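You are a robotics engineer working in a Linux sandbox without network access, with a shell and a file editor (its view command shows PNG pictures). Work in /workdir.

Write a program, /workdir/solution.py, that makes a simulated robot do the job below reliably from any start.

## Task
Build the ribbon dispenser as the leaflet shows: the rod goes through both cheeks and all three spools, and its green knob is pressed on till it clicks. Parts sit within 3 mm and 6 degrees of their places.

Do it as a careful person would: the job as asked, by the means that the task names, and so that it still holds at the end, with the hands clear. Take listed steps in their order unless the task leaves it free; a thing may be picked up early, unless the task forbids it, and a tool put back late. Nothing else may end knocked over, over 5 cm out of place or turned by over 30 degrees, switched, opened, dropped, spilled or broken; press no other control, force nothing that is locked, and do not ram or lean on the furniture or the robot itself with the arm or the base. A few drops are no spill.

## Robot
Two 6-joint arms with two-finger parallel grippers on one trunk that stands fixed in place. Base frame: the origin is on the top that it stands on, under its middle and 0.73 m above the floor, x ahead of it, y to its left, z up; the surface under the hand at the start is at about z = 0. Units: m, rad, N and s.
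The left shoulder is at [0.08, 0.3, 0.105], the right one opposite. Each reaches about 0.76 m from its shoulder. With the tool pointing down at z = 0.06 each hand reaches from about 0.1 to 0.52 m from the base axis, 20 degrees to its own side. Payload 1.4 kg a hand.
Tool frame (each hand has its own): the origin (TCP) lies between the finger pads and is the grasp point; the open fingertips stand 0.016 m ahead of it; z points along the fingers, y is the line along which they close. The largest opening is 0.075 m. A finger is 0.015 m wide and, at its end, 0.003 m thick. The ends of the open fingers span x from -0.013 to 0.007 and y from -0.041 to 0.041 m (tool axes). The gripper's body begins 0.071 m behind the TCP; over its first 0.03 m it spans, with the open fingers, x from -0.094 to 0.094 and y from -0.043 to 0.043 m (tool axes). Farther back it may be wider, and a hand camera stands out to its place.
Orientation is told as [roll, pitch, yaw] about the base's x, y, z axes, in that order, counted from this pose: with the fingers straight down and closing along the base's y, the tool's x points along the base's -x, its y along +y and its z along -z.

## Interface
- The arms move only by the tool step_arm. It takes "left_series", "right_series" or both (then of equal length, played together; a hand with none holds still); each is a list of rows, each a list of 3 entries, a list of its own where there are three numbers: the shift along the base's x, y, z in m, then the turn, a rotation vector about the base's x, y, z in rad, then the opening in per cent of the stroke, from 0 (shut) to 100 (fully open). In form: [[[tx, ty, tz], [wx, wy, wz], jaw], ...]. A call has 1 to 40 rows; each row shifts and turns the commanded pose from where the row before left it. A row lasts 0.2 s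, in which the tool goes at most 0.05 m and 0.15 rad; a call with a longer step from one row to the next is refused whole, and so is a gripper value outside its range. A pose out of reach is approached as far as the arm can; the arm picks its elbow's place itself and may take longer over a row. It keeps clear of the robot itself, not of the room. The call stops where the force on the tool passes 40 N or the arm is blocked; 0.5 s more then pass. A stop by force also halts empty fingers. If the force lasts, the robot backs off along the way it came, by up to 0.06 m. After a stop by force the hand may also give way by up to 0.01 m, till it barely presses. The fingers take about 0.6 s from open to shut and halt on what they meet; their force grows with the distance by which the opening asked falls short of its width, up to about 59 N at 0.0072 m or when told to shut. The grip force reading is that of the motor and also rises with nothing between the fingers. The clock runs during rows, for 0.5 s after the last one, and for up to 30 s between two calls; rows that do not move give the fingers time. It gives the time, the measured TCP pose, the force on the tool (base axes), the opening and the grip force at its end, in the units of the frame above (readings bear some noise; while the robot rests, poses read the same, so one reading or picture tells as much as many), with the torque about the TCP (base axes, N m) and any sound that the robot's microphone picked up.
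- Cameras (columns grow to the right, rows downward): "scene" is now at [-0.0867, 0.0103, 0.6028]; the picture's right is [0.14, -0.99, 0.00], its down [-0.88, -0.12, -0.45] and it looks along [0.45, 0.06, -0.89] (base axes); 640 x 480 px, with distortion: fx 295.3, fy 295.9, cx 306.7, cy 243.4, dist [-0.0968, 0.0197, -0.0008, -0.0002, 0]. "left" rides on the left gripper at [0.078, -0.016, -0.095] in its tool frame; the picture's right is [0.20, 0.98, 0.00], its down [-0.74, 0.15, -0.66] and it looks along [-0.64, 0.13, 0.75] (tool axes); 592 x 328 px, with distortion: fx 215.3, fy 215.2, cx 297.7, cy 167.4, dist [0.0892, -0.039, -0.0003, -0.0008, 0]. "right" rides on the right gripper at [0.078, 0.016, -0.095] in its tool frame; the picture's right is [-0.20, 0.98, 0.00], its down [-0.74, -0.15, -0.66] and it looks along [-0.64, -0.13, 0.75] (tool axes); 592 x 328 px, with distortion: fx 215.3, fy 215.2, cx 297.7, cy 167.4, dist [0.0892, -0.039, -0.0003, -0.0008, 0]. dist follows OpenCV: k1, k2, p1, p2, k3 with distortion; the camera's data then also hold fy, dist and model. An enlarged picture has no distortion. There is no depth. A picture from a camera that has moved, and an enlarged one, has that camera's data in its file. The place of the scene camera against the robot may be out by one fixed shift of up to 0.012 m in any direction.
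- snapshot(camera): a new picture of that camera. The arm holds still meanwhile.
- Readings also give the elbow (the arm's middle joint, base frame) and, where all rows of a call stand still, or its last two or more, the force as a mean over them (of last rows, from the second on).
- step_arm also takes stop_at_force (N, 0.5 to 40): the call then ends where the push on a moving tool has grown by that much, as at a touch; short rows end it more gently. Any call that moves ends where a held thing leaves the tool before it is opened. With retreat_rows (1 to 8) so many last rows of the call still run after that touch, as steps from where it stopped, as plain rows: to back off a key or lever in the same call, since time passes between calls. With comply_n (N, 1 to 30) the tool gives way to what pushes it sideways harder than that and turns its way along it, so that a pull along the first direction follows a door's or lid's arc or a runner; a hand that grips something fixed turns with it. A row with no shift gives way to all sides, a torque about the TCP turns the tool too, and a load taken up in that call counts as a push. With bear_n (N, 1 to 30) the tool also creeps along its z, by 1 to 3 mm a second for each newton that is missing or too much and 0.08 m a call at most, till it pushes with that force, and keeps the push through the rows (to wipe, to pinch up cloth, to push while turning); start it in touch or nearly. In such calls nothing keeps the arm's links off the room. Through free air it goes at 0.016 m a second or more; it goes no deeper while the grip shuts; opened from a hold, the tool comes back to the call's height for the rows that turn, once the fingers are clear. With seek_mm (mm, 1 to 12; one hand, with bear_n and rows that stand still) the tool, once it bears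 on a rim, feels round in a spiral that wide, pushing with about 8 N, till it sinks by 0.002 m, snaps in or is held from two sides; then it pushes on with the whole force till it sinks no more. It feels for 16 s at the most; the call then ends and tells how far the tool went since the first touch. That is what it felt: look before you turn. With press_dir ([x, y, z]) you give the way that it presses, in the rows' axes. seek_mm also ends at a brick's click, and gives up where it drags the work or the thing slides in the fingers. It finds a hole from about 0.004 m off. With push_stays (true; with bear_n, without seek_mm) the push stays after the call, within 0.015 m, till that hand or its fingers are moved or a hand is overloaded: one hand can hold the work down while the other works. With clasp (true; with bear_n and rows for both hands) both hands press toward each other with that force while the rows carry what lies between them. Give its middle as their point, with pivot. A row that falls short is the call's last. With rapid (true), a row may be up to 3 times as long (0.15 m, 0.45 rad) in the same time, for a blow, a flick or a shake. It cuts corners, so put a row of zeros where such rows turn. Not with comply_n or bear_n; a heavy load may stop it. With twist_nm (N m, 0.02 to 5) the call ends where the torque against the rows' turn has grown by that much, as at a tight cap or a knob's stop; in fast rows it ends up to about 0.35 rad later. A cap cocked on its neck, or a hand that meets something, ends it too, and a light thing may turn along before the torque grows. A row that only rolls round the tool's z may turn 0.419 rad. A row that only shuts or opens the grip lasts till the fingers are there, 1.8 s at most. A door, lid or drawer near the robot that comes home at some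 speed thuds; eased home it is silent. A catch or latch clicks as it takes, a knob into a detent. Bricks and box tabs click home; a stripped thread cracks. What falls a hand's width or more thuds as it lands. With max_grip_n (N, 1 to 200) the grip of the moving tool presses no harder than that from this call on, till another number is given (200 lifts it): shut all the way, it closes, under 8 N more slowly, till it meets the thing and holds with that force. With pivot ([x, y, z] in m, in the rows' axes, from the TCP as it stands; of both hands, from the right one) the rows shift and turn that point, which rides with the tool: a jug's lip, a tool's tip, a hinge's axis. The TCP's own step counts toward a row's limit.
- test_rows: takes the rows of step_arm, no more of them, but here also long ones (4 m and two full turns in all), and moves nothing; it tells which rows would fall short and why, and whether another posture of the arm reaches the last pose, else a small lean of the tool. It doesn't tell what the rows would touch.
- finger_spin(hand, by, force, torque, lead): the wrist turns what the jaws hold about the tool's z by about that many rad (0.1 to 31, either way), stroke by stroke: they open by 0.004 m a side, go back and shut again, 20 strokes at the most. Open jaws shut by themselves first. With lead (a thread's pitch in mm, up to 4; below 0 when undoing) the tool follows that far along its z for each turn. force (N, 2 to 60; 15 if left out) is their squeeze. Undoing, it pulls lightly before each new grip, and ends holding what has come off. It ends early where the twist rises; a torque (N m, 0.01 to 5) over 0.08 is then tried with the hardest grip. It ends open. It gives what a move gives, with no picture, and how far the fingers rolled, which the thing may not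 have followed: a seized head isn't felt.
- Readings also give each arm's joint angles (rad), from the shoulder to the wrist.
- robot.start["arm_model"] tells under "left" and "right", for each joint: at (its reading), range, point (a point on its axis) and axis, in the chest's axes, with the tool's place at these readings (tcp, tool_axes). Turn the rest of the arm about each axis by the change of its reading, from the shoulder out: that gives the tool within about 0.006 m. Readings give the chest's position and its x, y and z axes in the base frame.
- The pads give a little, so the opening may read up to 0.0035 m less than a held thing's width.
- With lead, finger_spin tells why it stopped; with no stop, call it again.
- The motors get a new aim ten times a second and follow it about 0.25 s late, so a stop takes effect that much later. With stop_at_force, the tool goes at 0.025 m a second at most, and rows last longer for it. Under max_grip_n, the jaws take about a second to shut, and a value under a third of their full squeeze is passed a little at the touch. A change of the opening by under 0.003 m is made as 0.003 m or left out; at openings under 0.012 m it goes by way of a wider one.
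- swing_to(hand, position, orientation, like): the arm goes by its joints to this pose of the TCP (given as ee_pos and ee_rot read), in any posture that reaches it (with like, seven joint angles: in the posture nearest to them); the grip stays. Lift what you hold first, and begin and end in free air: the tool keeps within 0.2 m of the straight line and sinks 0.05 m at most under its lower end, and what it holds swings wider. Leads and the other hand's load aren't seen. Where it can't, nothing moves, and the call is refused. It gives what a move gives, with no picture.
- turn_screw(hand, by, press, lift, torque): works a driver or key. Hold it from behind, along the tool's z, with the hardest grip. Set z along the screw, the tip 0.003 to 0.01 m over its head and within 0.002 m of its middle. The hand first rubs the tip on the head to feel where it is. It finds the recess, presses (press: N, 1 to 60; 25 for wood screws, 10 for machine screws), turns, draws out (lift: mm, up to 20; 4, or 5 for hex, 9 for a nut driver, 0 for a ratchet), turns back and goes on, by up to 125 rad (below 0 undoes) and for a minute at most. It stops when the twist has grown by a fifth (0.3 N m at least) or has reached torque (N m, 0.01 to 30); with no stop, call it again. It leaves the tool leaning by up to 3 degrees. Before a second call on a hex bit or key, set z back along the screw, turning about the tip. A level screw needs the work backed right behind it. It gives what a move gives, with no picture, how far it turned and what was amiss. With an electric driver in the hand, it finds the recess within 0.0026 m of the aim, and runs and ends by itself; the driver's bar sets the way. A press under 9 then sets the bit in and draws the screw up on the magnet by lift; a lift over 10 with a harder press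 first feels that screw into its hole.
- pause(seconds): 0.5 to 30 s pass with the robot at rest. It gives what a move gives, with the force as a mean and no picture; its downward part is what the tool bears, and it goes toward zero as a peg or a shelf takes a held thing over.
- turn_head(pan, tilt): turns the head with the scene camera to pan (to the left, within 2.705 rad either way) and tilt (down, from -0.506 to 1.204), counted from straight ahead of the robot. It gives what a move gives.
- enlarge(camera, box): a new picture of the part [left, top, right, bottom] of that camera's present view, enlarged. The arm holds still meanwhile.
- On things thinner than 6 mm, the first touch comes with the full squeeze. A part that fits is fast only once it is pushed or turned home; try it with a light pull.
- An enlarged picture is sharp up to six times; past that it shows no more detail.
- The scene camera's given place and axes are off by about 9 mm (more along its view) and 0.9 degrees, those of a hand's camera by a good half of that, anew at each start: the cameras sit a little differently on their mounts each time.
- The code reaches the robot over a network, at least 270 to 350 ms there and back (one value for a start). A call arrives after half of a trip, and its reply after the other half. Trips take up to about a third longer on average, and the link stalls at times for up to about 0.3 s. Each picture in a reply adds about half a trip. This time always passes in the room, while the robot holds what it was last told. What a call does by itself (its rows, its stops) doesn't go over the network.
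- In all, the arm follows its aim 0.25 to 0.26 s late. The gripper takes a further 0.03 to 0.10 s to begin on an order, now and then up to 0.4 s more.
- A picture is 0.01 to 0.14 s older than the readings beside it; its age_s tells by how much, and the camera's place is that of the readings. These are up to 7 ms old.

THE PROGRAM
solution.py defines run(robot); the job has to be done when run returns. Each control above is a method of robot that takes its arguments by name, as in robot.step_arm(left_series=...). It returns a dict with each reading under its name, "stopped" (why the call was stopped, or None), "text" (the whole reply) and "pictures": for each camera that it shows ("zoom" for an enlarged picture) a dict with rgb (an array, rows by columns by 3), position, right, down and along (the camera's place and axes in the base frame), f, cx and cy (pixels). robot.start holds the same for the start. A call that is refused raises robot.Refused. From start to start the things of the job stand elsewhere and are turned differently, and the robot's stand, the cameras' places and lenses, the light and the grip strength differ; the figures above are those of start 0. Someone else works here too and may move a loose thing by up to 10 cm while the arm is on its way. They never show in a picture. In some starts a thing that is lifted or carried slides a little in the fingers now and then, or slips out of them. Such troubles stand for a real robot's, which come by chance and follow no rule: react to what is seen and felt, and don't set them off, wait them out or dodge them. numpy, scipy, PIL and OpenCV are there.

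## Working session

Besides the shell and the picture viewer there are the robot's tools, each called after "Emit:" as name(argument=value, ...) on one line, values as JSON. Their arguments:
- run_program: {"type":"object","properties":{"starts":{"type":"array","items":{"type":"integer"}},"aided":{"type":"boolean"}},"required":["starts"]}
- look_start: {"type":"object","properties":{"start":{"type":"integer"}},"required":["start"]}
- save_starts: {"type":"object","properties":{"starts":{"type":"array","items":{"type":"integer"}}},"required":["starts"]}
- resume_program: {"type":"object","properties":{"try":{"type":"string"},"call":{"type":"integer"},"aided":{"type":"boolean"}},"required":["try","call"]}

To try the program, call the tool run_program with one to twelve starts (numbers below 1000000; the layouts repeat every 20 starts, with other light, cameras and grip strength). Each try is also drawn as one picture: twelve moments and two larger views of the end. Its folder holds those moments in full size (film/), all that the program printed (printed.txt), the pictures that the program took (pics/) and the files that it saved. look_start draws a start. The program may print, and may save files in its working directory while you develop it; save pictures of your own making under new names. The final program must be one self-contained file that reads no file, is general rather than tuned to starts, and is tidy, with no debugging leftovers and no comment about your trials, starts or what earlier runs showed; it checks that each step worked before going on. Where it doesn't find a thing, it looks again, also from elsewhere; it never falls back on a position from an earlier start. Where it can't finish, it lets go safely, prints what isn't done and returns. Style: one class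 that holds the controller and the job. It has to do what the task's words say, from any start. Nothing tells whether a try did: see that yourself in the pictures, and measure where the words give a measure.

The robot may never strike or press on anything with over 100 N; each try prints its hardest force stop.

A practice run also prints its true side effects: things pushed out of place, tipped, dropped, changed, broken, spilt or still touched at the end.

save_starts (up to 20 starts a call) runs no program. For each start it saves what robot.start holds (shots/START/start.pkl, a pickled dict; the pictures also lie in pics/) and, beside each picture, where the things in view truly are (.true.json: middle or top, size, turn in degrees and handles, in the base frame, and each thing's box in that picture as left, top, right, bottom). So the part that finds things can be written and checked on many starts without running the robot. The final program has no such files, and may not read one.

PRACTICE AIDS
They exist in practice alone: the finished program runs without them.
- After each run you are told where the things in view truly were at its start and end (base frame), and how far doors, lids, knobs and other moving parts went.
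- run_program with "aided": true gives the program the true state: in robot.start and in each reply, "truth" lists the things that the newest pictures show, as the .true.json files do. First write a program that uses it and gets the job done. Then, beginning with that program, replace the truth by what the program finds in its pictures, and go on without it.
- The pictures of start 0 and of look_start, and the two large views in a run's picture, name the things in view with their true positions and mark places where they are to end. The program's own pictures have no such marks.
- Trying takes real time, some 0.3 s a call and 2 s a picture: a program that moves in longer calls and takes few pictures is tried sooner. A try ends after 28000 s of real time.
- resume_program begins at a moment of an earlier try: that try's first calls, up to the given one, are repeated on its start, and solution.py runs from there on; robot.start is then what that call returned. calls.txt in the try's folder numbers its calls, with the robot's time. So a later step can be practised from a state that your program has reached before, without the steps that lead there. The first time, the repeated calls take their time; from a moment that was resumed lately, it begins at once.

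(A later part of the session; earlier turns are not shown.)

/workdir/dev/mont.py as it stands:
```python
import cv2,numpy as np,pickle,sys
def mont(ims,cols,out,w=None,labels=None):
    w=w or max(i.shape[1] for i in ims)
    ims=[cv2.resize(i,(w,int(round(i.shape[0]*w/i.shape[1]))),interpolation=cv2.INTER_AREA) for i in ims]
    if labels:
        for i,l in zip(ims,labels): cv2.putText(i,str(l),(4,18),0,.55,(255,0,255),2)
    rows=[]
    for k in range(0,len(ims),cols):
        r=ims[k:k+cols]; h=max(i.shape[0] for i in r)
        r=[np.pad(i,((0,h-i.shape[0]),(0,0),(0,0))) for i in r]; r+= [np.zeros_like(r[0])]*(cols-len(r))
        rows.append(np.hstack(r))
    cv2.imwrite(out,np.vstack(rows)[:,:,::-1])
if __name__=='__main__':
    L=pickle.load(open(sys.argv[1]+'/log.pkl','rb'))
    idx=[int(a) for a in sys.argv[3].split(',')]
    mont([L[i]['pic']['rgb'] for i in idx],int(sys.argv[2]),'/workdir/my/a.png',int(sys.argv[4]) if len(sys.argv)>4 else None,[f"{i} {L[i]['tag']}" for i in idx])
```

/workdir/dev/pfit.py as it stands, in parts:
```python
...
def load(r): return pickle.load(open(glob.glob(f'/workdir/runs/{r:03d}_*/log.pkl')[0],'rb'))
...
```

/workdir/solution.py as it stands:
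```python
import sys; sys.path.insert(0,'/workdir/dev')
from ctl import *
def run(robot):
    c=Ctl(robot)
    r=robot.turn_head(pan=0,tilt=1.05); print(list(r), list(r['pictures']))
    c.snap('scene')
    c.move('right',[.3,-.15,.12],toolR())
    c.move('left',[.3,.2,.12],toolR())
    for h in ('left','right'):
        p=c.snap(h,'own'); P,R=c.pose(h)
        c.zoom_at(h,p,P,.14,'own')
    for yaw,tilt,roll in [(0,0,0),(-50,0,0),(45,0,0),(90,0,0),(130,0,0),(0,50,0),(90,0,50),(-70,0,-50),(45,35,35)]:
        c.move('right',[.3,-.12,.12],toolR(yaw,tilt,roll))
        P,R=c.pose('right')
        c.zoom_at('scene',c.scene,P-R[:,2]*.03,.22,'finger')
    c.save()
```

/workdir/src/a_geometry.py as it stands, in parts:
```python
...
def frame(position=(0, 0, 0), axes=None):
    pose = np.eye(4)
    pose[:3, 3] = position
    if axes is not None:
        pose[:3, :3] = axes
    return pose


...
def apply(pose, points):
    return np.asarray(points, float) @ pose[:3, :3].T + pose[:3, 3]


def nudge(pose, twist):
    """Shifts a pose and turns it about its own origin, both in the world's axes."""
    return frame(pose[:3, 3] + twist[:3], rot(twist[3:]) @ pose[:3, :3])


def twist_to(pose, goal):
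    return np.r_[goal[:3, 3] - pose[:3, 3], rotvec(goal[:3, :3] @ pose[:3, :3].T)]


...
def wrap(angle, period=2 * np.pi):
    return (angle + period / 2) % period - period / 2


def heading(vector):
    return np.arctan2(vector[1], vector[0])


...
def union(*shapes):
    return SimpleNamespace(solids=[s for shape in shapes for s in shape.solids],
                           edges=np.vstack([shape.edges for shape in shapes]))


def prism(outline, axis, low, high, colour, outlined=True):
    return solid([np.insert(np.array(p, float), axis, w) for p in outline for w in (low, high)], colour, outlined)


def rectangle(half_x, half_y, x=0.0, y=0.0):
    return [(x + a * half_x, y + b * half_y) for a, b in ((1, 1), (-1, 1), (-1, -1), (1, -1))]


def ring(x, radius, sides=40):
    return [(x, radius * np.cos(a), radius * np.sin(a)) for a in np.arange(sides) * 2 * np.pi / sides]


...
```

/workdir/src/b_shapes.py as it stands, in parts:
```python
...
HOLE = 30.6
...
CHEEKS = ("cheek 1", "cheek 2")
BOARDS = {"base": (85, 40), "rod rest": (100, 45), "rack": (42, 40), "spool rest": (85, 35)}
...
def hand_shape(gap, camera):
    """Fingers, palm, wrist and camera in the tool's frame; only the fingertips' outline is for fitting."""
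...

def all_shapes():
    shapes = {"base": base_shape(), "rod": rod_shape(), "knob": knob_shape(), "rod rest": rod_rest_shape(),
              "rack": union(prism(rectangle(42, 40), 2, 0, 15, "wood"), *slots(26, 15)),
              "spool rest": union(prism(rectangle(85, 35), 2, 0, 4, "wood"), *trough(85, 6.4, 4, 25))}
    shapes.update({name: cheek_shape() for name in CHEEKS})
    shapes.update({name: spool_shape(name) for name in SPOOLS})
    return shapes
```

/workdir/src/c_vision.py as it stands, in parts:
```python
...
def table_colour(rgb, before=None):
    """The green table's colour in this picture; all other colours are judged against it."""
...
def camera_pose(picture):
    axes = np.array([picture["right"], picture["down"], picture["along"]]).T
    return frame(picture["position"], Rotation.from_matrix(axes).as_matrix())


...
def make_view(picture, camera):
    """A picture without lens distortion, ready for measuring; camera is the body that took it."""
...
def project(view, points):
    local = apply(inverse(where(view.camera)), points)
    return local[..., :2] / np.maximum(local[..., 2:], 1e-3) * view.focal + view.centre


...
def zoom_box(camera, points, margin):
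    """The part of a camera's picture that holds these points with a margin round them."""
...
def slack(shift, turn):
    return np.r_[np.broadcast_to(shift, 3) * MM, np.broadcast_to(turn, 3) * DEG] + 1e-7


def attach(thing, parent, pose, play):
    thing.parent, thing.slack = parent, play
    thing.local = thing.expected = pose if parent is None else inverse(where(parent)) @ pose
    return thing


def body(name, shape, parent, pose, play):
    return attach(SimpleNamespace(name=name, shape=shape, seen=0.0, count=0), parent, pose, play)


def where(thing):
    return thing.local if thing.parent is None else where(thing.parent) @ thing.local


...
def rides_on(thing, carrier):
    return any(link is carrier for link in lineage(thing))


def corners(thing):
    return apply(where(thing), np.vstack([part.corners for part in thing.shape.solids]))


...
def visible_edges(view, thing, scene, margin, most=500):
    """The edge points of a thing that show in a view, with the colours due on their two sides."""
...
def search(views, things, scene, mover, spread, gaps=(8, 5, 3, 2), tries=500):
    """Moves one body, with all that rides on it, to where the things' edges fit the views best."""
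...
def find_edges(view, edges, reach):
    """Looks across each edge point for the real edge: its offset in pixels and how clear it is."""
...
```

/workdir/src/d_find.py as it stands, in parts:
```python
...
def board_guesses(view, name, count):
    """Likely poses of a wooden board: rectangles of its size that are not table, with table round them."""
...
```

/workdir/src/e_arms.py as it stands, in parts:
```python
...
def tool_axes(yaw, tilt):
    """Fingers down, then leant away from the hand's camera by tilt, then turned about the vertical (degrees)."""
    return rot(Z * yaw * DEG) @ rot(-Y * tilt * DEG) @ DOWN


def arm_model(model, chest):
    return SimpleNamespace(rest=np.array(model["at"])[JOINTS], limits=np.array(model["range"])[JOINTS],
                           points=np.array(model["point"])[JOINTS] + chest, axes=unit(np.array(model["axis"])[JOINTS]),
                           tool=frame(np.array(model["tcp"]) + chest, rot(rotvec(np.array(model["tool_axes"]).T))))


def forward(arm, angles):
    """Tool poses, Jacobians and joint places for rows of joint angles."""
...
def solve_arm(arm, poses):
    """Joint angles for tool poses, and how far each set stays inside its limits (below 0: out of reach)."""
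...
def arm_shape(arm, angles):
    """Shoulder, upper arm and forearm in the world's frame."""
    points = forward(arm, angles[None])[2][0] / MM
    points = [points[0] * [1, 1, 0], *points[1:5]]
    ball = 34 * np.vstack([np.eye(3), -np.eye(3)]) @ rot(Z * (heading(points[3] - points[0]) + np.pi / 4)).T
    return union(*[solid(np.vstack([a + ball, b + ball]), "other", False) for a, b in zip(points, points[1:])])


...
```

```bash
cd /workdir && ls runs/006_start14/pics | head -20; cat runs/006_start14/pics/$(ls runs/006_start14/pics | grep zoom.json | head -1); df -h . | tail -1; python3 - <<'E'
import pickle,numpy as np,cv2
for f in ['a_geometry','b_shapes','c_vision','d_find','e_arms']: exec(open(f'src/{f}.py').read())
L=pickle.load(open('runs/006_start14/log.pkl','rb'))
p=L[0]['pic']; cam=body('scene',None,None,camera_pose(p),slack(0,0)); cam.table=None
v=make_view(p,cam)
xs=np.arange(.2,-.1,-.001); ys=np.arange(.5,-.5,-.001)
g=np.stack([*np.meshgrid(xs,ys,indexing='ij'),np.zeros((len(xs),len(ys)))],-1)
px=project(v,g).astype(np.float32)
cv2.imwrite('my/a.png',cv2.remap(v.rgb,px[...,0],px[...,1],cv2.INTER_CUBIC)[:,:,::-1])
import time
d=pickle.load(open('shots/2/start.pkl','rb'))
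A=arm_model(d['arm_model']['left'],d['chest position'])
P=[frame((.24,0,.06),tool_axes(y,20)) for y in range(-180,180,30)]
t=time.time(); q,m=solve_arm(A,P); print(time.time()-t); print(np.c_[q,m].round(2))
E
```

```text
000_left.json
000_left.png
000_right.json
000_right.png
000_scene.json
000_scene.png
002_scene.json
002_scene.png
005_left.json
005_left.png
006_zoom.json
006_zoom.png
007_right.json
007_right.png
009_zoom.json
009_zoom.png
011_zoom.json
011_zoom.png
013_zoom.json
013_zoom.png
{"position": [0.2213, 0.184, 0.2167], "right": [-0.2054, 0.9787, -0.0018], "down": [0.7411, 0.1567, 0.6528], "along": [0.6392, 0.1328, -0.7575], "f": 523.6, "cx": 292.6, "cy": 169.7, "age_s": 0.017}/dev/vda        252G  1.5G   80G   2% /
0.004230499267578125
[[ 0.99  0.41  1.58  1.35  1.28 -2.18 -0.12]
 [ 0.99  0.33  1.68  1.15  1.22 -1.64  0.38]
 [ 0.99  0.25  1.79  0.94  1.26 -1.08  0.59]
 [ 1.01  0.19  1.87  0.78  1.39 -0.54  0.75]
 [ 1.03  0.17  1.9   0.72  1.56 -0.02  0.81]
 [ 1.05  0.19  1.87  0.78  1.74  0.5   0.76]
 [ 1.07  0.24  1.8   0.93  1.88  1.04  0.61]
 [ 1.07  0.32  1.69  1.14  1.92  1.6   0.4 ]
 [ 1.07  0.4   1.59  1.34  1.87  2.14 -0.08]
 [ 1.05  0.46  1.51  1.48  1.74  2.65 -0.59]
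 [ 1.03  0.48  1.49  1.53  1.58  3.13 -1.07]
 [ 1.01  0.46  1.51  1.48  1.41 -2.68 -0.62]]
```

View /workdir/my/a.png

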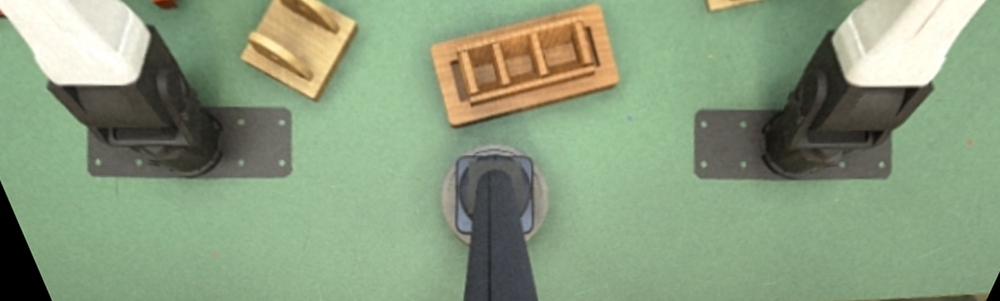

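```bash
cd /workdir && python3 - <<'E'
s=open('/workdir/src/b_shapes.py').read()
s=s.replace('''def all_shapes():''','''def stand_shape(shoulders):
    """The plates under the two arms, and the pole that bears the head."""
    foot = [(y, z) for _, y, z in ring(0, 53, 16)]
    return union(*[prism(rectangle(36, 100, *point[:2] / MM), 2, 0, 2, "black") for point in shoulders],
                 prism(foot, 2, 0, 12, "other", False), prism(rectangle(36, 36), 2, 0, 45, "other", False),
                 prism(rectangle(22, 22), 2, 0, 400, "other", False))


def all_shapes():''')
open('/workdir/src/b_shapes.py','w').write(s)
E
cat > src/f_plan.py <<'E'


# ---------------------------------------------------------------- where parts wait and where they go

ON_TABLE = slack((3, 3, 0.2), (0.1, 0.1, 2))
IN_SLOT = slack(0.4, (0.7, 2, 0.7))
IN_TROUGH = slack((5, 1, 1), (0, 2, 2))
WAITING = {"cheek 1": ("rack", (26, 0, 15 + HOLE), IN_SLOT), "cheek 2": ("rack", (-26, 0, 15 + HOLE), IN_SLOT),
           "red": ("spool rest", (56, 0, 36), IN_TROUGH), "yellow": ("spool rest", (-60, 0, 36), IN_TROUGH),
           "blue": ("spool rest", (-4, 0, 36), IN_TROUGH), "rod": ("rod rest", (3.5, 26, 22.5), IN_TROUGH),
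           "knob": ("rod rest", (-70, -24, 22), IN_TROUGH)}
E
cat > src/g_control.py <<'E'


# ---------------------------------------------------------------- the robot at work

class DispenserBuilder:
    """Keeps a model of the hands and the parts, fits it to what the cameras see and moves by it."""

    def __init__(self, robot):
        self.robot, self.reading = robot, robot.start
        self.shapes, self.things = all_shapes(), {}
        self.hands, self.cameras = {}, {}
        for name in HANDS:
            hand = self.hands[name] = body(name + " hand", None, None, self.read_pose(name), slack(4, 3))
            hand.arm = arm_model(robot.start["arm_model"][name], robot.start["chest position"])
            hand.links = body(name + " arm", None, None, frame(), slack(0, 0))
            hand.errors, hand.opening = np.zeros(9), STROKE
        for name, picture in robot.start["pictures"].items():
            camera = self.cameras[name] = body(name, None, self.hands.get(name), camera_pose(picture), slack(0, 0))
            camera.picture, camera.table = picture, table_colour(picture["rgb"])
        shoulders = [hand.arm.points[0] for hand in self.hands.values()]
        self.stand = body("stand", stand_shape(shoulders), None, frame(), slack(0, 0))
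        self.follow_readings()

    # ------------------------------------------------------------ readings and motion

    def read_pose(self, hand):
        axes = Rotation.from_euler("xyz", self.reading[hand + "_ee_rot"]).as_matrix() @ DOWN
        return frame(self.reading[hand + "_ee_pos"], axes)

    def angles(self, hand):
        return np.array(self.reading[hand + "_joint angles"])[JOINTS]

    def gap(self, hand):
        return self.reading[hand + "_finger_gap"]

    def error_effect(self, hand, angles):
        """How offsets of the six joints and of the arm's foot move the tool away from its reading."""
        return np.c_[forward(self.hands[hand].arm, angles[None])[1][0], np.eye(6, 3)]

    def follow_readings(self):
        for name, hand in self.hands.items():
            error = self.error_effect(name, self.angles(name)) @ hand.errors
            hand.local = hand.expected = nudge(self.read_pose(name), error)
            hand.shape = hand_shape(self.gap(name), self.cameras[name].local)
            hand.links.shape = arm_shape(hand.arm, self.angles(name))

    def learn_errors(self):
        for name, hand in self.hands.items():
            effect = self.error_effect(name, self.angles(name))
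            spread = effect * np.r_[[1.0 * DEG] * 6, [2 * MM] * 3] ** 2
            hand.errors = hand.errors + spread.T @ np.linalg.solve(spread @ effect.T, twist_to(hand.expected, hand.local))
            hand.expected = hand.local

    def as_read(self, hand, pose):
        """The reading at which the tool truly has this pose."""
        angles, margin = solve_arm(self.hands[hand].arm, pose)
        error = self.error_effect(hand, angles[0] if margin[0] > -0.3 else self.angles(hand)) @ self.hands[hand].errors
        return nudge(pose, -error)

    def rows(self, hand, path, pace):
        """Rows for step_arm that lead through these true poses at pace metres a row."""
        rows, last = [], self.read_pose(hand)
        jaw = float(np.clip(100 * self.hands[hand].opening / STROKE, 0, 100))
        for pose in path:
            pose = self.as_read(hand, pose)
            twist, last = twist_to(last, pose), pose
            count = 1 + int(max(np.linalg.norm(twist[:3]) / pace, np.linalg.norm(twist[3:]) / min(0.14, 8 * pace)))
            rows += [[(twist[:3] / count).tolist(), (twist[3:] / count).tolist(), jaw]] * count
        return rows + [[[0, 0, 0], [0, 0, 0], jaw]] * (not rows)

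    def move(self, paths, pace=0.03, **options):
        """Leads one hand or both along their paths; tells whether they went all the way."""
        series = {hand + "_series": self.rows(hand, path, pace) for hand, path in paths.items()}
        length = max(map(len, series.values()))
        for rows in series.values():
            rows += [[[0, 0, 0], [0, 0, 0], rows[-1][2]]] * (length - len(rows))
        for first in range(0, length, 40):
            self.reading = self.robot.step_arm(**{key: rows[first:first + 40] for key, rows in series.items()}, **options)
            if self.reading["stopped"]:
                break
        self.follow_readings()
        return not self.reading["stopped"]

    def route(self, hand, goal, height=0.115):
        """Up, over by the joints at a safe height, and down to the goal."""
        arm, start = self.hands[hand].arm, self.hands[hand].local
        ends = []
        for pose in (start, goal):
            raised = [nudge(pose, [0, 0, lift, 0, 0, 0]) for lift in np.linspace(max(height - pose[2, 3], 0), 0, 8)]
            angles, margin = solve_arm(arm, raised)
            ends.append(angles[np.argmax(np.minimum(margin, 0.03))])
        count = 2 + int(np.abs(ends[1] - ends[0]).max() / 0.13)
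        return [*forward(arm, np.linspace(*ends, count))[0], goal]

    def park(self, *hands):
        paths = {}
        for hand in hands:
            side = np.sign(self.hands[hand].arm.points[0, 1])
            goal = frame(self.hands[hand].arm.points[0] * [1, 1, 0] + [0.15, 0.11 * side, 0.13], tool_axes(10 * side, 0))
            if np.linalg.norm(twist_to(self.hands[hand].local, goal)[:3]) > 0.02:
                paths[hand] = self.route(hand, goal)
        if paths:
            self.move(paths, 0.045)

    # ------------------------------------------------------------ looking

    def scene(self):
        robot = [part for hand in self.hands.values() for part in (hand, hand.links)]
        return [*self.things.values(), *robot, self.stand]

    def view(self, camera, points=None, margin=0.015):
        """A new picture, enlarged round the points if there are any."""
        if points is None:
            picture = self.robot.snapshot(camera=camera)["pictures"][camera]
        else:
            box = zoom_box(self.cameras[camera], points, margin)
            picture = self.robot.enlarge(camera=camera, box=box)["pictures"]["zoom"]
        return make_view(picture, self.cameras[camera])

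    def calibrate(self):
        """Finds how the hands' cameras sit by their own fingers, and the scene camera by the plates under the arms."""
        scene_camera = self.cameras["scene"]
        self.robot.turn_head(pan=0.0, tilt=1.08)
        self.park(*HANDS)
        picture = self.robot.snapshot(camera="scene")["pictures"]["scene"]
        attach(scene_camera, None, camera_pose(picture), slack(10, 0.6))
        search([make_view(picture, scene_camera)], [self.stand], self.scene(), scene_camera, slack(12, 0.5), (5, 5, 3, 2))
        views = [self.view("scene", plate.corners) for plate in self.stand.shape.solids[:2]]
        search(views, [self.stand], self.scene(), scene_camera, slack(3, 0.2))
        refine(views, [self.stand], self.scene())
        attach(scene_camera, None, scene_camera.local, slack(0, 0))
        for name, hand in self.hands.items():
            camera = self.cameras[name]
            camera.slack = slack(4, 0.3)
            views = [self.view(name, apply(hand.local, [[0, -0.05, 0], [0, 0.05, 0]]), 0.025)]
            search(views, [hand], [hand], camera, camera.slack, (12, 8, 5, 3, 2))
            refine(views, [hand], [hand])
            attach(camera, hand, where(camera), slack(0, 0))

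    def family(self, root):
        return [thing for thing in self.things.values() if rides_on(thing, root)]

    def try_poses(self, root, poses, view):
        """Fits a thing on the table, with what it bears, from each of these poses; keeps the best fit."""
        family, fits = self.family(root), []
        for pose in poses:
            for thing in family:
                thing.local = thing.expected
            root.local = pose
            search([view], family, self.scene(), root, slack((8, 8, 0), (0, 0, 5)), (12, 8, 5, 3))
            root.expected = root.local
            refine([view], family, self.scene())
            fits.append((np.mean([thing.seen for thing in family]), [thing.local for thing in family]))
        share, places = max(fits, key=lambda fit: fit[0])
        for thing, place in zip(family, places):
            thing.local = place
        root.expected = root.local
        note("try", root.name, [round(f[0], 2) for f in fits])
        return share

    def find_board(self, name, overview):
        others = [where(self.things[other])[:3, 3] for other in BOARDS if other in self.things and other != name]
        for guess in board_guesses(overview, name, 5):
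            if any(np.linalg.norm(guess[:3, 3] - other) < 0.05 for other in others):
                continue
            board = self.things[name]
            board.local = guess
            view = self.view("scene", np.vstack([corners(thing) for thing in self.family(board)]), 0.025)
            turns = np.arange(0, 360, 90 if name == "rack" else 180)[:2] * DEG
            if self.try_poses(board, [guess @ frame(axes=rot(Z * turn)) for turn in turns], view) > 0.45:
                return True
        return False

    def survey(self):
        overview = self.view("scene")
        for name in BOARDS:
            board = self.things[name] = body(name, self.shapes[name], None, frame(), ON_TABLE)
            for part, (holder, place, play) in WAITING.items():
                if holder == name:
                    self.things[part] = body(part, self.shapes[part], board, frame(np.array(place) * MM), play)
            if not self.find_board(name, overview):
                print("not found:", name)
E
cat > dev/hooks.py <<'E'


# ================================================================ development hooks
import pickle as _pickle, time as _time, os as _os
np.set_printoptions(precision=2, suppress=True, linewidth=220)
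DEV = SimpleNamespace(log=None, calls=0, t=0.0, truth={}, job=None, quiet=False)
TRUE_NAMES = {"dispenser base": "base", "dispenser rod": "rod", "end knob": "knob", "red ribbon spool": "red",
              "yellow ribbon spool": "yellow", "blue ribbon spool": "blue", "slotted rack": "rack"}


def note(*a):
    if DEV.log is None:
        print(*a)
    else:
        print(f"[{DEV.calls} {DEV.t:.0f}]", *a, file=DEV.log, flush=True)


def show(tw):
    return "(%.1f %.1f %.1f | %.1f %.1f %.1f)" % (*(tw[:3] / MM), *(tw[3:] / DEG))


def draw(view, things, scene, s=1):
    im = cv2.resize(view.rgb, None, fx=s, fy=s, interpolation=cv2.INTER_CUBIC)
    for t in things:
        e = visible_edges(view, t, scene, 3, 1500)
        if not len(e.points):
            continue
        off, cl = find_edges(view, e, 2.5)
        for p, o, c in zip(e.pixels, off, cl):
            q = ((p + .5) * s - .5) * 16
            cv2.circle(im, (int(q[0]), int(q[1])), 12, (0, 255, 255) if abs(o) < 1.3 and c > .2 else (255, 0, 255), -1, cv2.LINE_AA, 4)
    return im


class Spy:
    def __init__(s, robot):
        s._r, s.start, s.Refused = robot, robot.start, robot.Refused
        s._truth(robot.start)

    def _truth(s, r):
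        if r.get("truth"):
            d = {}
            for t in r["truth"]:
                d.setdefault(TRUE_NAMES.get(t["name"], t["name"]), []).append(dict(t, call=DEV.calls))
            DEV.truth.update(d)

    def __getattr__(s, name):
        def call(**k):
            r = getattr(s._r, name)(**k)
            DEV.calls += 1
            DEV.t = r.get("t", DEV.t)
            s._truth(r)
            for p in r.get("pictures", {}).values():
                p["call"] = DEV.calls
            if name == "step_arm":
                opts = {a: b for a, b in k.items() if "series" not in a}
                hands = [h for h in HANDS if h + "_series" in k]
                extra = [l for l in r["text"].split("\n") if l.strip() and l.split(":")[0] not in r]
                extra += [f"{a}: {b}" for a, b in r.items() if not a.startswith(("left", "right", "chest", "head", "t", "pictures", "stopped"))]
                note("  step", len(k[hands[0] + "_series"]), opts or "", *["%s %s F%s g%.1f/%.0f" % (h[0], np.array(r[h + "_ee_pos"]) * 1e3, np.array(r[h + "_ft_force"]), r[h + "_finger_gap"] * 1e3, r[h + "_grasp_force"]) for h in hands],
                     "STOP " + r["stopped"] if r["stopped"] else "", *extra)
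            return r
        return call


_make_view, _refine = make_view, refine


def make_view(picture, camera):
    v = _make_view(picture, camera)
    v.call = picture.get("call", 0)
    return v


MIDDLE = {"base": (0, 0, 17.5), "rod rest": (0, 0, 12), "spool rest": (0, 0, 9), "rack": (0, 0, 7.5), "cheek 1": (0, 0, -8.5), "cheek 2": (0, 0, -8.5)}


def versus(thing):
    ts = DEV.truth.get("dispenser cheek" if thing.name in CHEEKS else thing.name)
    if not ts or DEV.calls - ts[0]["call"] > 3:
        return ""
    p = apply(where(thing), np.array(MIDDLE.get(thing.name, (0, 0, 0))) * MM)
    t = min(ts, key=lambda t: np.linalg.norm(p - t["centre"]))
    return "err(%.1f %.1f %.1f y%.1f)" % (*((p - t["centre"]) / MM), wrap(heading(where(thing)[:3, 0]) / DEG - t["yaw"], 360 if thing.name == "base" else 180))


def refine(views, things, scene, *a, **k):
    _refine(views, things, scene, *a, **k)
    if DEV.quiet:
        return
    note("  fit", [f"{v.camera.name}{v.call}" for v in views], *["%s:%s/%d %s" % (t.name, ",".join("%.2f" % x for x in t.seen_by.values()), t.count, versus(t)) for t in things])
    if DEV.log is not None:
        for v in views:
            cv2.imwrite(f"fit/{v.call:03d}.jpg", draw(v, things, scene)[:, :, ::-1], [cv2.IMWRITE_JPEG_QUALITY, 88])


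def checkpoint(job, tag):
    _pickle.dump({k: v for k, v in job.__dict__.items() if k != "robot"}, open(f"state/{DEV.calls:03d}.pkl", "wb"))
    note("CHECKPOINT", tag)


def dev_start(robot):
    DEV.log = open("log.txt", "w")
    _os.makedirs("fit", exist_ok=True); _os.makedirs("state", exist_ok=True)
    return Spy(robot)
E
cat > dev/build.py <<'E'
"""build.py [tail.py]: development build (with hooks); build.py final: the clean file."""
import glob,sys,re
src=''.join(open(f).read() for f in sorted(glob.glob('/workdir/src/*.py')))
if sys.argv[1:]==['final']:
    src=re.sub(r'(?m)^ *(note|checkpoint)\(.*\n','',src)
else:
    src+=open('/workdir/dev/hooks.py').read()+'\n\n'+open(sys.argv[1]).read()
compile(src,'s','exec'); open('/workdir/solution.py','w').write(src); print(src.count('\n'),'lines')
E
cat > dev/lib.py <<'E'
import pickle,sys,time,glob,json
sys.path.insert(0,'/workdir/dev')
exec(compile(''.join(open(f).read() for f in sorted(glob.glob('/workdir/src/*.py')))+open('/workdir/dev/hooks.py').read(),'all','exec'))
from mont import mont
def rundir(n): return glob.glob(f'/workdir/runs/{int(n):03d}_*')[0]
def pic(n,call):
    f=glob.glob(f'{rundir(n)}/pics/{call:03d}_*.png')[0]
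    return dict(json.load(open(f[:-3]+'json')),rgb=cv2.imread(f)[:,:,::-1].copy(),call=call)
def state(n,call):
    j=DispenserBuilder.__new__(DispenserBuilder); j.__dict__.update(pickle.load(open(f'{rundir(n)}/state/{call:03d}.pkl','rb'))); return j
E
cat > dev/v.py <<'E'
"""v.py cols width run:call,call run:call ... ; prefix call with p for the raw picture"""
import sys,glob,cv2
sys.path.insert(0,'/workdir/dev')
from mont import mont
ims=[];lab=[]
for a in sys.argv[3:]:
    r,cs=a.split(':'); d=glob.glob(f'/workdir/runs/{int(r):03d}_*')[0]
    for c in cs.split(','):
        f=(glob.glob(f'{d}/fit/{int(c):03d}.jpg') if c[0]!='p' else []) or glob.glob(f'{d}/pics/{int(c.lstrip("p")):03d}_*.png')
        if f: ims.append(cv2.imread(f[0])[:,:,::-1].copy()); lab.append(f'{r}:{c}')
mont(ims,int(sys.argv[1]),'/workdir/my/a.png',int(sys.argv[2]),lab)
E
cat > dev/r_survey.py <<'E'
def run(robot):
    job = DispenserBuilder(dev_start(robot))
    job.calibrate()
    checkpoint(job, "calibrated")
    job.survey()
    checkpoint(job, "surveyed")
    _pickle.dump(DEV.truth, open("truth.pkl", "wb"))
E
python3 dev/build.py dev/r_survey.py
```

```text
963 lines
```

Emit:
run_program(starts=[13,12], aided=true)

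```text
start 13: the program ran to its end; ended at 12 s after 12 calls; force stops 0; side effects: none; picture: runs/007_start13/film.png
truly, at the start (base frame, m): dispenser base middle [0.158, 0.051, 0.018], turned 136.0 degrees; red ribbon spool middle [0.421, -0.032, 0.036], turned 78.0 degrees; yellow ribbon spool middle [0.444, 0.082, 0.036], turned 78.0 degrees; blue ribbon spool middle [0.433, 0.027, 0.036], turned 78.0 degrees; dispenser cheek middle [0.28, 0.103, 0.037], turned 5.0 degrees; dispenser cheek middle [0.331, 0.108, 0.037], turned 5.0 degrees; dispenser rod middle [0.394, -0.374, 0.023], turned -103.0 degrees; end knob middle [0.368, -0.29, 0.022], turned 80.0 degrees; letter l type block middle [0.364, 0.257, 0.012], turned -75.0 degrees; letter a type block middle [0.34, 0.326, 0.012], turned -71.0 degrees; rod rest middle [0.371, -0.364, 0.012], turned -106.0 degrees; lock wedge middle [0.275, 0.252, 0.011], turned -77.0 degrees; letter u type block middle [0.385, 0.428, 0.012], turned -157.0 degrees; letter t type block middle [0.261, 0.321, 0.012], turned -96.0 degrees; slotted rack middle [0.305, 0.106, 0.008], turned -85.0 degrees; letter h type block middle [0.384, 0.518, 0.012], turned -93.0 degrees
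truly, at the end (base frame, m): dispenser base middle [0.158, 0.051, 0.018], turned 136.0 degrees; red ribbon spool middle [0.421, -0.032, 0.036], turned 78.0 degrees; yellow ribbon spool middle [0.444, 0.082, 0.036], turned 78.0 degrees; blue ribbon spool middle [0.433, 0.027, 0.036], turned 78.0 degrees; dispenser cheek middle [0.28, 0.103, 0.037], turned 5.0 degrees; dispenser cheek middle [0.331, 0.108, 0.037], turned 5.0 degrees; dispenser rod middle [0.394, -0.374, 0.023], turned -103.0 degrees; end knob middle [0.368, -0.29, 0.022], turned 80.0 degrees; letter t type block middle [0.261, 0.321, 0.012], turned -96.0 degrees; letter a type block middle [0.34, 0.326, 0.012], turned -71.0 degrees; rod rest middle [0.371, -0.364, 0.012], turned -106.0 degrees; letter u type block middle [0.385, 0.428, 0.012], turned -157.0 degrees; lock wedge middle [0.275, 0.252, 0.011], turned -77.0 degrees; letter h type block middle [0.384, 0.518, 0.012], turned -93.0 degrees; letter l type block middle [0.364, 0.257, 0.012], turned -75.0 degrees; slotted rack middle [0.305, 0.106, 0.008], turned -85.0 degrees

start 12: the program ran to its end; ended at 13 s after 13 calls; force stops 0; side effects: none; picture: runs/007_start12/film.png
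truly, at the start (base frame, m): dispenser base middle [0.254, 0.055, 0.018], turned 64.0 degrees; red ribbon spool middle [0.395, 0.176, 0.036], turned 86.0 degrees; yellow ribbon spool middle [0.404, 0.291, 0.036], turned 86.0 degrees; blue ribbon spool middle [0.4, 0.236, 0.036], turned 86.0 degrees; dispenser cheek middle [0.261, 0.217, 0.037], turned 26.0 degrees; dispenser cheek middle [0.308, 0.239, 0.037], turned 26.0 degrees; dispenser rod middle [0.318, -0.201, 0.023], turned -97.0 degrees; end knob middle [0.284, -0.12, 0.022], turned 86.0 degrees; spool rest middle [0.399, 0.232, 0.009], turned -94.0 degrees; letter l type block middle [0.386, 0.414, 0.012], turned -84.0 degrees; slotted rack middle [0.285, 0.228, 0.008], turned -64.0 degrees; lock wedge middle [0.296, 0.424, 0.011], turned -86.0 degrees; rod rest middle [0.294, -0.193, 0.012], turned -101.0 degrees; letter a type block middle [0.373, 0.486, 0.012], turned -80.0 degrees; letter t type block middle [0.293, 0.495, 0.012], turned -105.0 degrees; dispenser leaflet middle [0.588, 0.099, 0.133], turned -99.0 degrees
truly, at the end (base frame, m): dispenser base middle [0.254, 0.055, 0.018], turned 64.0 degrees; red ribbon spool middle [0.395, 0.176, 0.036], turned 86.0 degrees; yellow ribbon spool middle [0.404, 0.291, 0.036], turned 86.0 degrees; blue ribbon spool middle [0.4, 0.236, 0.036], turned 86.0 degrees; dispenser cheek middle [0.261, 0.217, 0.037], turned 26.0 degrees; dispenser cheek middle [0.308, 0.239, 0.037], turned 26.0 degrees; dispenser rod middle [0.318, -0.201, 0.023], turned -97.0 degrees; end knob middle [0.284, -0.12, 0.022], turned 86.0 degrees; lock wedge middle [0.296, 0.424, 0.011], turned -86.0 degrees; letter t type block middle [0.293, 0.495, 0.012], turned -105.0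 degrees; letter l type block middle [0.386, 0.414, 0.012], turned -84.0 degrees; letter a type block middle [0.373, 0.486, 0.012], turned -80.0 degrees; slotted rack middle [0.285, 0.228, 0.008], turned -64.0 degrees; rod rest middle [0.294, -0.193, 0.012], turned -101.0 degrees; spool rest middle [0.399, 0.232, 0.009], turned -94.0 degrees; letter u type block middle [0.433, 0.58, 0.012], turned -166.0 degrees
```

```bash
cd /workdir && sed -i "s/def rundir(n): .*/def rundir(n): a=str(n).split('.'); return glob.glob(f'\/workdir\/runs\/{int(a[0]):03d}_start'+(a[1] if a[1:] else '*'))[0]/" dev/lib.py && sed -i "s/d=glob.glob(f'\/workdir\/runs\/{int(r):03d}_\*')\[0\]/b=r.split('.'); d=glob.glob(f'\/workdir\/runs\/{int(b[0]):03d}_start'+(b[1] if b[1:] else '*'))[0]/" dev/v.py && cat runs/007_start13/log.txt runs/007_start12/log.txt; python3 dev/v.py 4 480 7.13:p3,4,5,6,7,9,10,11,12 7.12:p3,11,13
```

```text
[2 4]   step 9  l [211.4 409.6 131.2] F[1.3 0.4 1.7] g75.0/0 r [ 211.1 -409.9  129.8] F[ 1.1 -0.3 -0.1] g75.0/0 
[5 4]   fit ['scene4', 'scene5'] stand:0.46/322 
[6 4]   fit ['left6'] left hand:0.83/92 
[7 4]   fit ['right7'] right hand:0.42/46 
[7 4] CHECKPOINT calibrated
[9 4]   fit ['scene9'] base:0.63/313 err(2.1 -2.0 -0.5 y0.3)
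[9 4]   fit ['scene9'] base:0.60/300 err(2.0 -1.9 -0.5 y-179.7)
[9 4] try base [np.float64(0.63), np.float64(0.6)]
[10 4]   fit ['scene10'] rod rest:0.68/289 err(9.2 -10.1 0.0 y-0.7) rod:0.01/3 err(-37.7 10.7 -0.5 y-3.5) knob:0.00/0 err(15.1 -158.1 0.0 y-6.7)
[10 4]   fit ['scene10'] rod rest:0.75/261 err(9.0 -10.8 0.0 y-0.6) rod:0.64/199 err(10.5 -12.0 0.6 y-4.8) knob:0.49/56 err(9.1 -12.1 0.5 y-6.7)
[10 4] try rod rest [np.float64(0.23), np.float64(0.63)]
[11 4]   fit ['scene11'] rack:0.57/160 err(6.8 -3.6 -0.5 y89.6) cheek 1:0.39/79 err(7.6 -3.5 0.4 y-0.3) cheek 2:0.58/117 err(6.1 -2.5 0.3 y-0.5)
[11 4]   fit ['scene11'] rack:0.53/147 err(4.6 -2.6 -0.5 y-0.3) cheek 1:0.15/25 err(-23.6 21.3 0.1 y89.7) cheek 2:0.16/28 err(-19.2 -30.8 0.1 y89.7)
[11 4] try rack [np.float64(0.51), np.float64(0.28)]
[12 4]   fit ['scene12'] spool rest:0.40/200  red:0.07/27 err(37.6 114.6 0.7 y-0.6) yellow:0.10/35 err(-10.8 -115.5 0.1 y0.6) blue:0.58/206 err(12.7 -4.0 0.6 y-0.2)
[12 4]   fit ['scene12'] spool rest:0.62/310  red:0.62/239 err(11.9 -4.4 0.7 y1.7) yellow:0.52/214 err(13.6 -2.5 0.9 y-0.4) blue:0.57/204 err(12.6 -4.0 0.6 y-0.2)
[12 4] try spool rest [np.float64(0.29), np.float64(0.58)]
[12 4] CHECKPOINT surveyed
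[2 4]   step 10  l [208.9 410.5 130.6] F[1.8 1.1 1.1] g75.0/0 r [ 210.6 -409.6  130.4] F[1.4 0.1 1.6] g75.0/0 
[5 4]   fit ['scene4', 'scene5'] stand:0.41/289 
[6 4]   fit ['left6'] left hand:0.71/76 
[7 4]   fit ['right7'] right hand:0.82/92 
[7 4] CHECKPOINT calibrated
[9 4]   fit ['scene9'] base:0.86/428 err(1.1 0.1 -0.4 y0.2)
[9 4]   fit ['scene9'] base:0.71/356 err(1.3 0.3 -0.5 y-179.8)
[9 4] try base [np.float64(0.86), np.float64(0.71)]
[10 4]   fit ['scene10'] rod rest:0.80/341 err(1.7 -0.9 0.1 y-0.1) rod:0.14/37 err(-47.2 15.3 -0.4 y-4.1) knob:0.00/0 err(21.8 -147.2 0.1 y-7.1)
[10 4]   fit ['scene10'] rod rest:0.97/339 err(1.7 -0.9 0.1 y-0.1) rod:0.85/244 err(2.2 -0.8 -0.0 y-5.1) knob:0.70/76 err(1.4 -1.0 0.0 y-8.1)
[10 4] try rod rest [np.float64(0.31), np.float64(0.84)]
[11 4]   fit ['scene11'] rack:0.67/189 err(0.8 1.3 -0.4 y90.0) cheek 1:0.94/190 err(2.1 1.9 0.7 y0.0) cheek 2:0.82/160 err(1.3 0.9 0.1 y-0.0)
[11 4]   fit ['scene11'] rack:0.61/161 err(-1.7 1.7 -0.5 y-0.2) cheek 1:0.17/29 err(11.2 35.8 0.1 y89.7) cheek 2:0.20/34 err(-13.0 -33.4 0.1 y89.8)
[11 4] try rack [np.float64(0.81), np.float64(0.33)]
[12 4]   fit ['scene12'] spool rest:0.34/171 err(-483.9 158.7 -0.0 y-2.0) red:0.00/0 err(-474.1 270.5 0.0 y-2.0) yellow:0.00/1 err(-495.1 40.4 0.0 y-2.0) blue:0.02/6 err(-485.5 150.1 -0.0 y-2.0)
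[12 4]   fit ['scene12'] spool rest:0.36/178 err(-484.8 150.0 0.0 y-2.0) red:0.01/6 err(-486.7 149.4 -0.0 y-1.9) yellow:0.00/0 err(-483.6 150.7 -0.0 y-2.0) blue:0.02/8 err(-485.5 149.9 0.0 y-2.0)
[12 4] try spool rest [np.float64(0.09), np.float64(0.1)]
[13 4]   fit ['scene13'] spool rest:0.44/218 err(4.6 9.1 0.0 y-0.4) red:0.24/100 err(12.8 121.0 0.1 y-0.3) yellow:0.12/51 err(-5.1 -110.3 -0.0 y-0.2) blue:0.85/351 err(2.9 1.5 0.5 y-0.5)
[13 4]   fit ['scene13'] spool rest:0.57/284 err(3.9 1.3 0.1 y-0.4) red:0.81/344 err(3.2 1.1 0.3 y-0.5) yellow:0.80/335 err(3.1 2.7 0.6 y-0.6) blue:0.85/350 err(2.8 1.4 0.5 y-0.5)
[13 4] try spool rest [np.float64(0.41), np.float64(0.76)]
[13 4] CHECKPOINT surveyed
```

View /workdir/my/a.png

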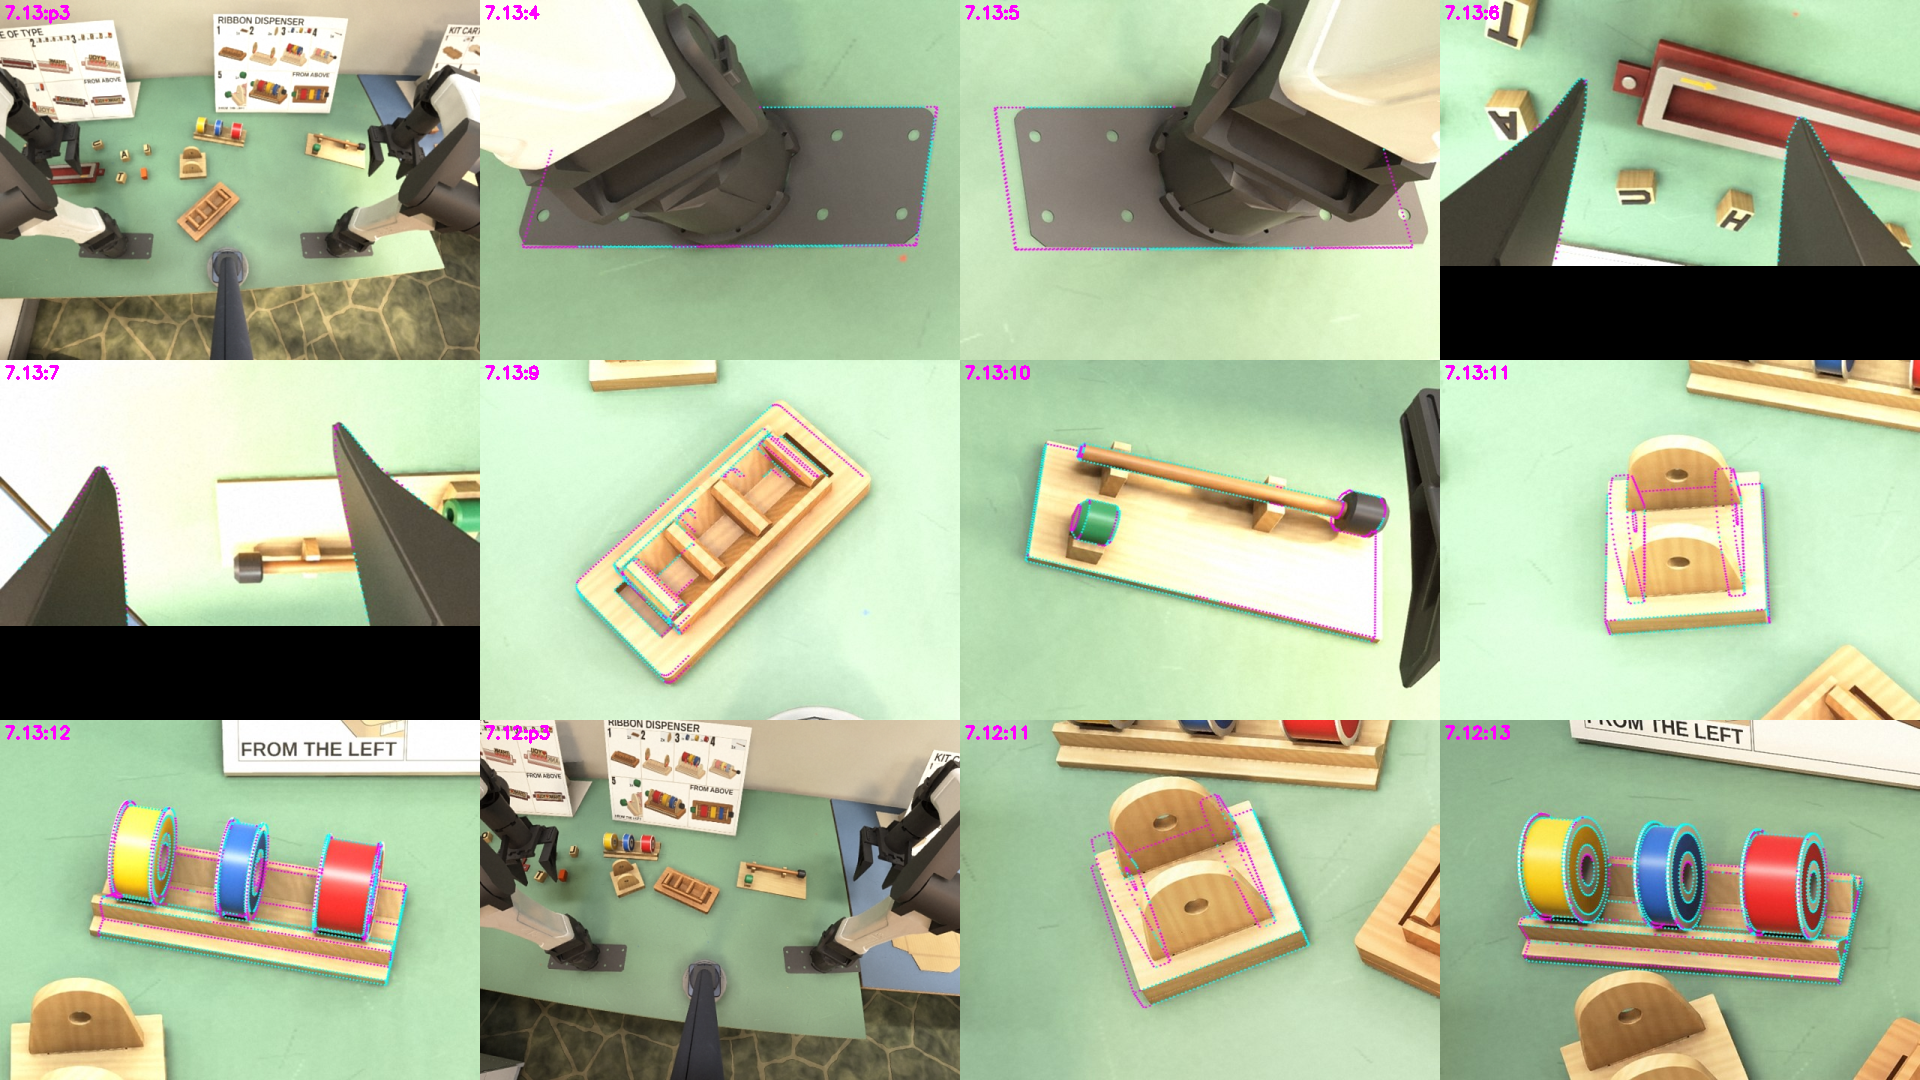

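```bash
cd /workdir && python3 - <<'E'
import glob,cv2,numpy as np
for r in ('007_start13','007_start12','006_start14'):
    print(r)
    for f in sorted(glob.glob(f'runs/{r}/pics/*.png'))[:14]:
        im=cv2.imread(f).astype(float); g=im@[.114,.587,.299]; lin=((im/255)**2.2)@[.114,.587,.299]
        h,w=g.shape; c=g[h//4:3*h//4,w//4:3*w//4]
        print('  ',f.split('/')[-1],'mean %.0f median %.0f lin %.3f centre %.0f logmean %.0f p95 %.0f'%(g.mean(),np.median(g),lin.mean(),c.mean(),np.exp(np.log(g+1).mean()),np.percentile(g,95)))
import pickle
for i in range(20):
    d=pickle.load(open(f'shots/{i}/start.pkl','rb'))
    print(i,[int((p['rgb']@[.299,.587,.114]).mean()) for p in d['pictures'].values()],end='; ')
E
```

```text
007_start13
   000_left.png mean 152 median 161 lin 0.389 centre 139 logmean 138 p95 253
   000_right.png mean 154 median 163 lin 0.411 centre 129 logmean 138 p95 252
   000_scene.png mean 152 median 152 lin 0.386 centre 167 logmean 141 p95 253
   003_scene.png mean 156 median 161 lin 0.405 centre 167 logmean 143 p95 254
   004_zoom.png mean 156 median 173 lin 0.411 centre 95 logmean 144 p95 254
   005_zoom.png mean 175 median 209 lin 0.513 centre 106 logmean 158 p95 242
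   006_zoom.png mean 159 median 178 lin 0.436 centre 153 logmean 145 p95 237
   007_zoom.png mean 201 median 244 lin 0.693 centre 234 logmean 184 p95 255
   008_scene.png mean 155 median 160 lin 0.401 centre 166 logmean 142 p95 254
   009_zoom.png mean 224 median 233 lin 0.775 centre 204 logmean 223 p95 244
   010_zoom.png mean 199 median 206 lin 0.634 centre 210 logmean 190 p95 253
   011_zoom.png mean 225 median 234 lin 0.781 centre 215 logmean 224 p95 249
   012_zoom.png mean 196 median 202 lin 0.597 centre 178 logmean 193 p95 254
007_start12
   000_left.png mean 137 median 146 lin 0.326 centre 110 logmean 121 p95 251
   000_right.png mean 122 median 133 lin 0.237 centre 107 logmean 110 p95 175
   000_scene.png mean 135 median 141 lin 0.309 centre 133 logmean 121 p95 235
   003_scene.png mean 134 median 147 lin 0.309 centre 149 logmean 119 p95 240
   004_zoom.png mean 159 median 191 lin 0.417 centre 95 logmean 145 p95 225
   005_zoom.png mean 162 median 193 lin 0.431 centre 103 logmean 148 p95 223
   006_zoom.png mean 148 median 168 lin 0.361 centre 142 logmean 135 p95 210
   007_zoom.png mean 152 median 181 lin 0.383 centre 160 logmean 137 p95 205
   008_scene.png mean 132 median 143 lin 0.297 centre 146 logmean 117 p95 238
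   009_zoom.png mean 195 median 207 lin 0.584 centre 173 logmean 193 p95 219
   010_zoom.png mean 190 median 192 lin 0.547 centre 198 logmean 188 p95 235
   011_zoom.png mean 187 median 189 lin 0.532 centre 184 logmean 184 p95 233
   012_zoom.png mean 104 median 82 lin 0.203 centre 80 logmean 88 p95 199
   013_zoom.png mean 161 median 164 lin 0.407 centre 139 logmean 155 p95 245
006_start14
   000_left.png mean 145 median 151 lin 0.362 centre 118 logmean 128 p95 250
   000_right.png mean 130 median 133 lin 0.290 centre 113 logmean 116 p95 249
   000_scene.png mean 144 median 153 lin 0.347 centre 154 logmean 130 p95 250
   002_scene.png mean 148 median 155 lin 0.365 centre 155 logmean 135 p95 251
   005_left.png mean 141 median 150 lin 0.331 centre 117 logmean 127 p95 240
   006_zoom.png mean 167 median 194 lin 0.466 centre 172 logmean 155 p95 229
   007_right.png mean 147 median 158 lin 0.366 centre 126 logmean 133 p95 252
   009_zoom.png mean 154 median 163 lin 0.397 centre 152 logmean 143 p95 252
   011_zoom.png mean 142 median 149 lin 0.338 centre 112 logmean 130 p95 251
   013_zoom.png mean 143 median 148 lin 0.353 centre 115 logmean 129 p95 253
   016_zoom.png mean 142 median 155 lin 0.346 centre 126 logmean 127 p95 252
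   019_zoom.png mean 129 median 132 lin 0.298 centre 124 logmean 113 p95 254
   021_zoom.png mean 127 median 126 lin 0.294 centre 95 logmean 111 p95 254
   024_zoom.png mean 148 median 141 lin 0.379 centre 113 logmean 135 p95 242
0 [135, 117, 139]; 1 [152, 112, 128]; 2 [146, 127, 106]; 3 [148, 127, 127]; 4 [134, 131, 147]; 5 [127, 132, 147]; 6 [125, 144, 133]; 7 [135, 116, 138]; 8 [120, 135, 121]; 9 [132, 119, 126]; 10 [160, 110, 145]; 11 [149, 110, 156]; 12 [135, 121, 137]; 13 [152, 154, 151]; 14 [143, 130, 145]; 15 [141, 139, 101]; 16 [120, 126, 126]; 17 [144, 149, 136]; 18 [159, 133, 136]; 19 [155, 102, 134]; 
```

```bash
cd /workdir && python3 - <<'E'
import glob,cv2,numpy as np
for r,fs in (('007_start13',['004','005','009','010','011','012']),('007_start12',['004','005','009','010','011','013'])):
    P=np.vstack([cv2.blur(cv2.imread(f'runs/{r}/pics/{f}_zoom.png'),(5,5)).reshape(-1,3)[::3] for f in fs]).astype(float)
    T=P[(P[:,1]>P[:,2]+4)&(P[:,1]>P[:,0]+4)&(P[:,1]>120)]
    print([(g,int(np.median(T[np.abs(T[:,1]-g)<1,2])),int(np.median(T[np.abs(T[:,1]-g)<1,0]))) for g in list(range(150,240,10))+list(range(240,256,2)) if (np.abs(T[:,1]-g)<1).sum()>30])
P=cv2.blur(cv2.imread(f'runs/007_start13/pics/007_zoom.png'),(5,5)).reshape(-1,3).astype(float)
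T=P[(P[:,1]>P[:,2]+1)&(P[:,1]>P[:,0]+1)&(P[:,1]>120)]
print([(g,int(np.median(T[np.abs(T[:,1]-g)<1,2])),int(np.median(T[np.abs(T[:,1]-g)<1,0]))) for g in list(range(150,240,10))+list(range(240,256,2)) if (np.abs(T[:,1]-g)<1).sum()>30])
import pickle
print([pickle.load(open(f'shots/{i}/start.pkl','rb'))['pictures']['scene']['f'] for i in range(20)])
print([pickle.load(open(f'shots/{i}/start.pkl','rb'))['pictures']['left']['f'] for i in range(20)])
E
```

```text
[(150, 126, 117), (160, 135, 124), (170, 142, 131), (180, 149, 139), (190, 157, 147), (200, 162, 157), (210, 170, 166), (220, 181, 175), (230, 193, 185), (240, 208, 200), (242, 210, 202), (244, 212, 205), (246, 212, 207), (248, 213, 210), (250, 214, 212), (252, 217, 214), (254, 222, 218)]
[(150, 124, 117), (160, 131, 127), (170, 140, 135), (180, 148, 142), (190, 157, 149), (200, 168, 158), (210, 181, 169), (220, 195, 183), (230, 202, 193)]
[(160, 144, 125), (170, 153, 134), (180, 162, 139), (190, 164, 146), (200, 184, 159), (210, 171, 166), (220, 177, 175), (230, 188, 182), (240, 202, 191), (242, 204, 194), (244, 207, 196), (246, 210, 200), (248, 212, 202), (250, 215, 205), (252, 218, 207), (254, 238, 216)]
[295.3, 306.9, 383.7, 323.6, 368.3, 290.3, 304.0, 336.4, 288.8, 375.2, 288.7, 311.9, 326.9, 309.8, 354.4, 381.7, 372.2, 318.8, 312.9, 324.0]
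[215.3, 215.3, 215.3, 215.3, 215.3, 215.3, 215.3, 215.3, 215.3, 215.3, 215.3, 215.3, 215.3, 215.3, 215.3, 215.3, 215.3, 215.3, 215.3, 215.3]
```

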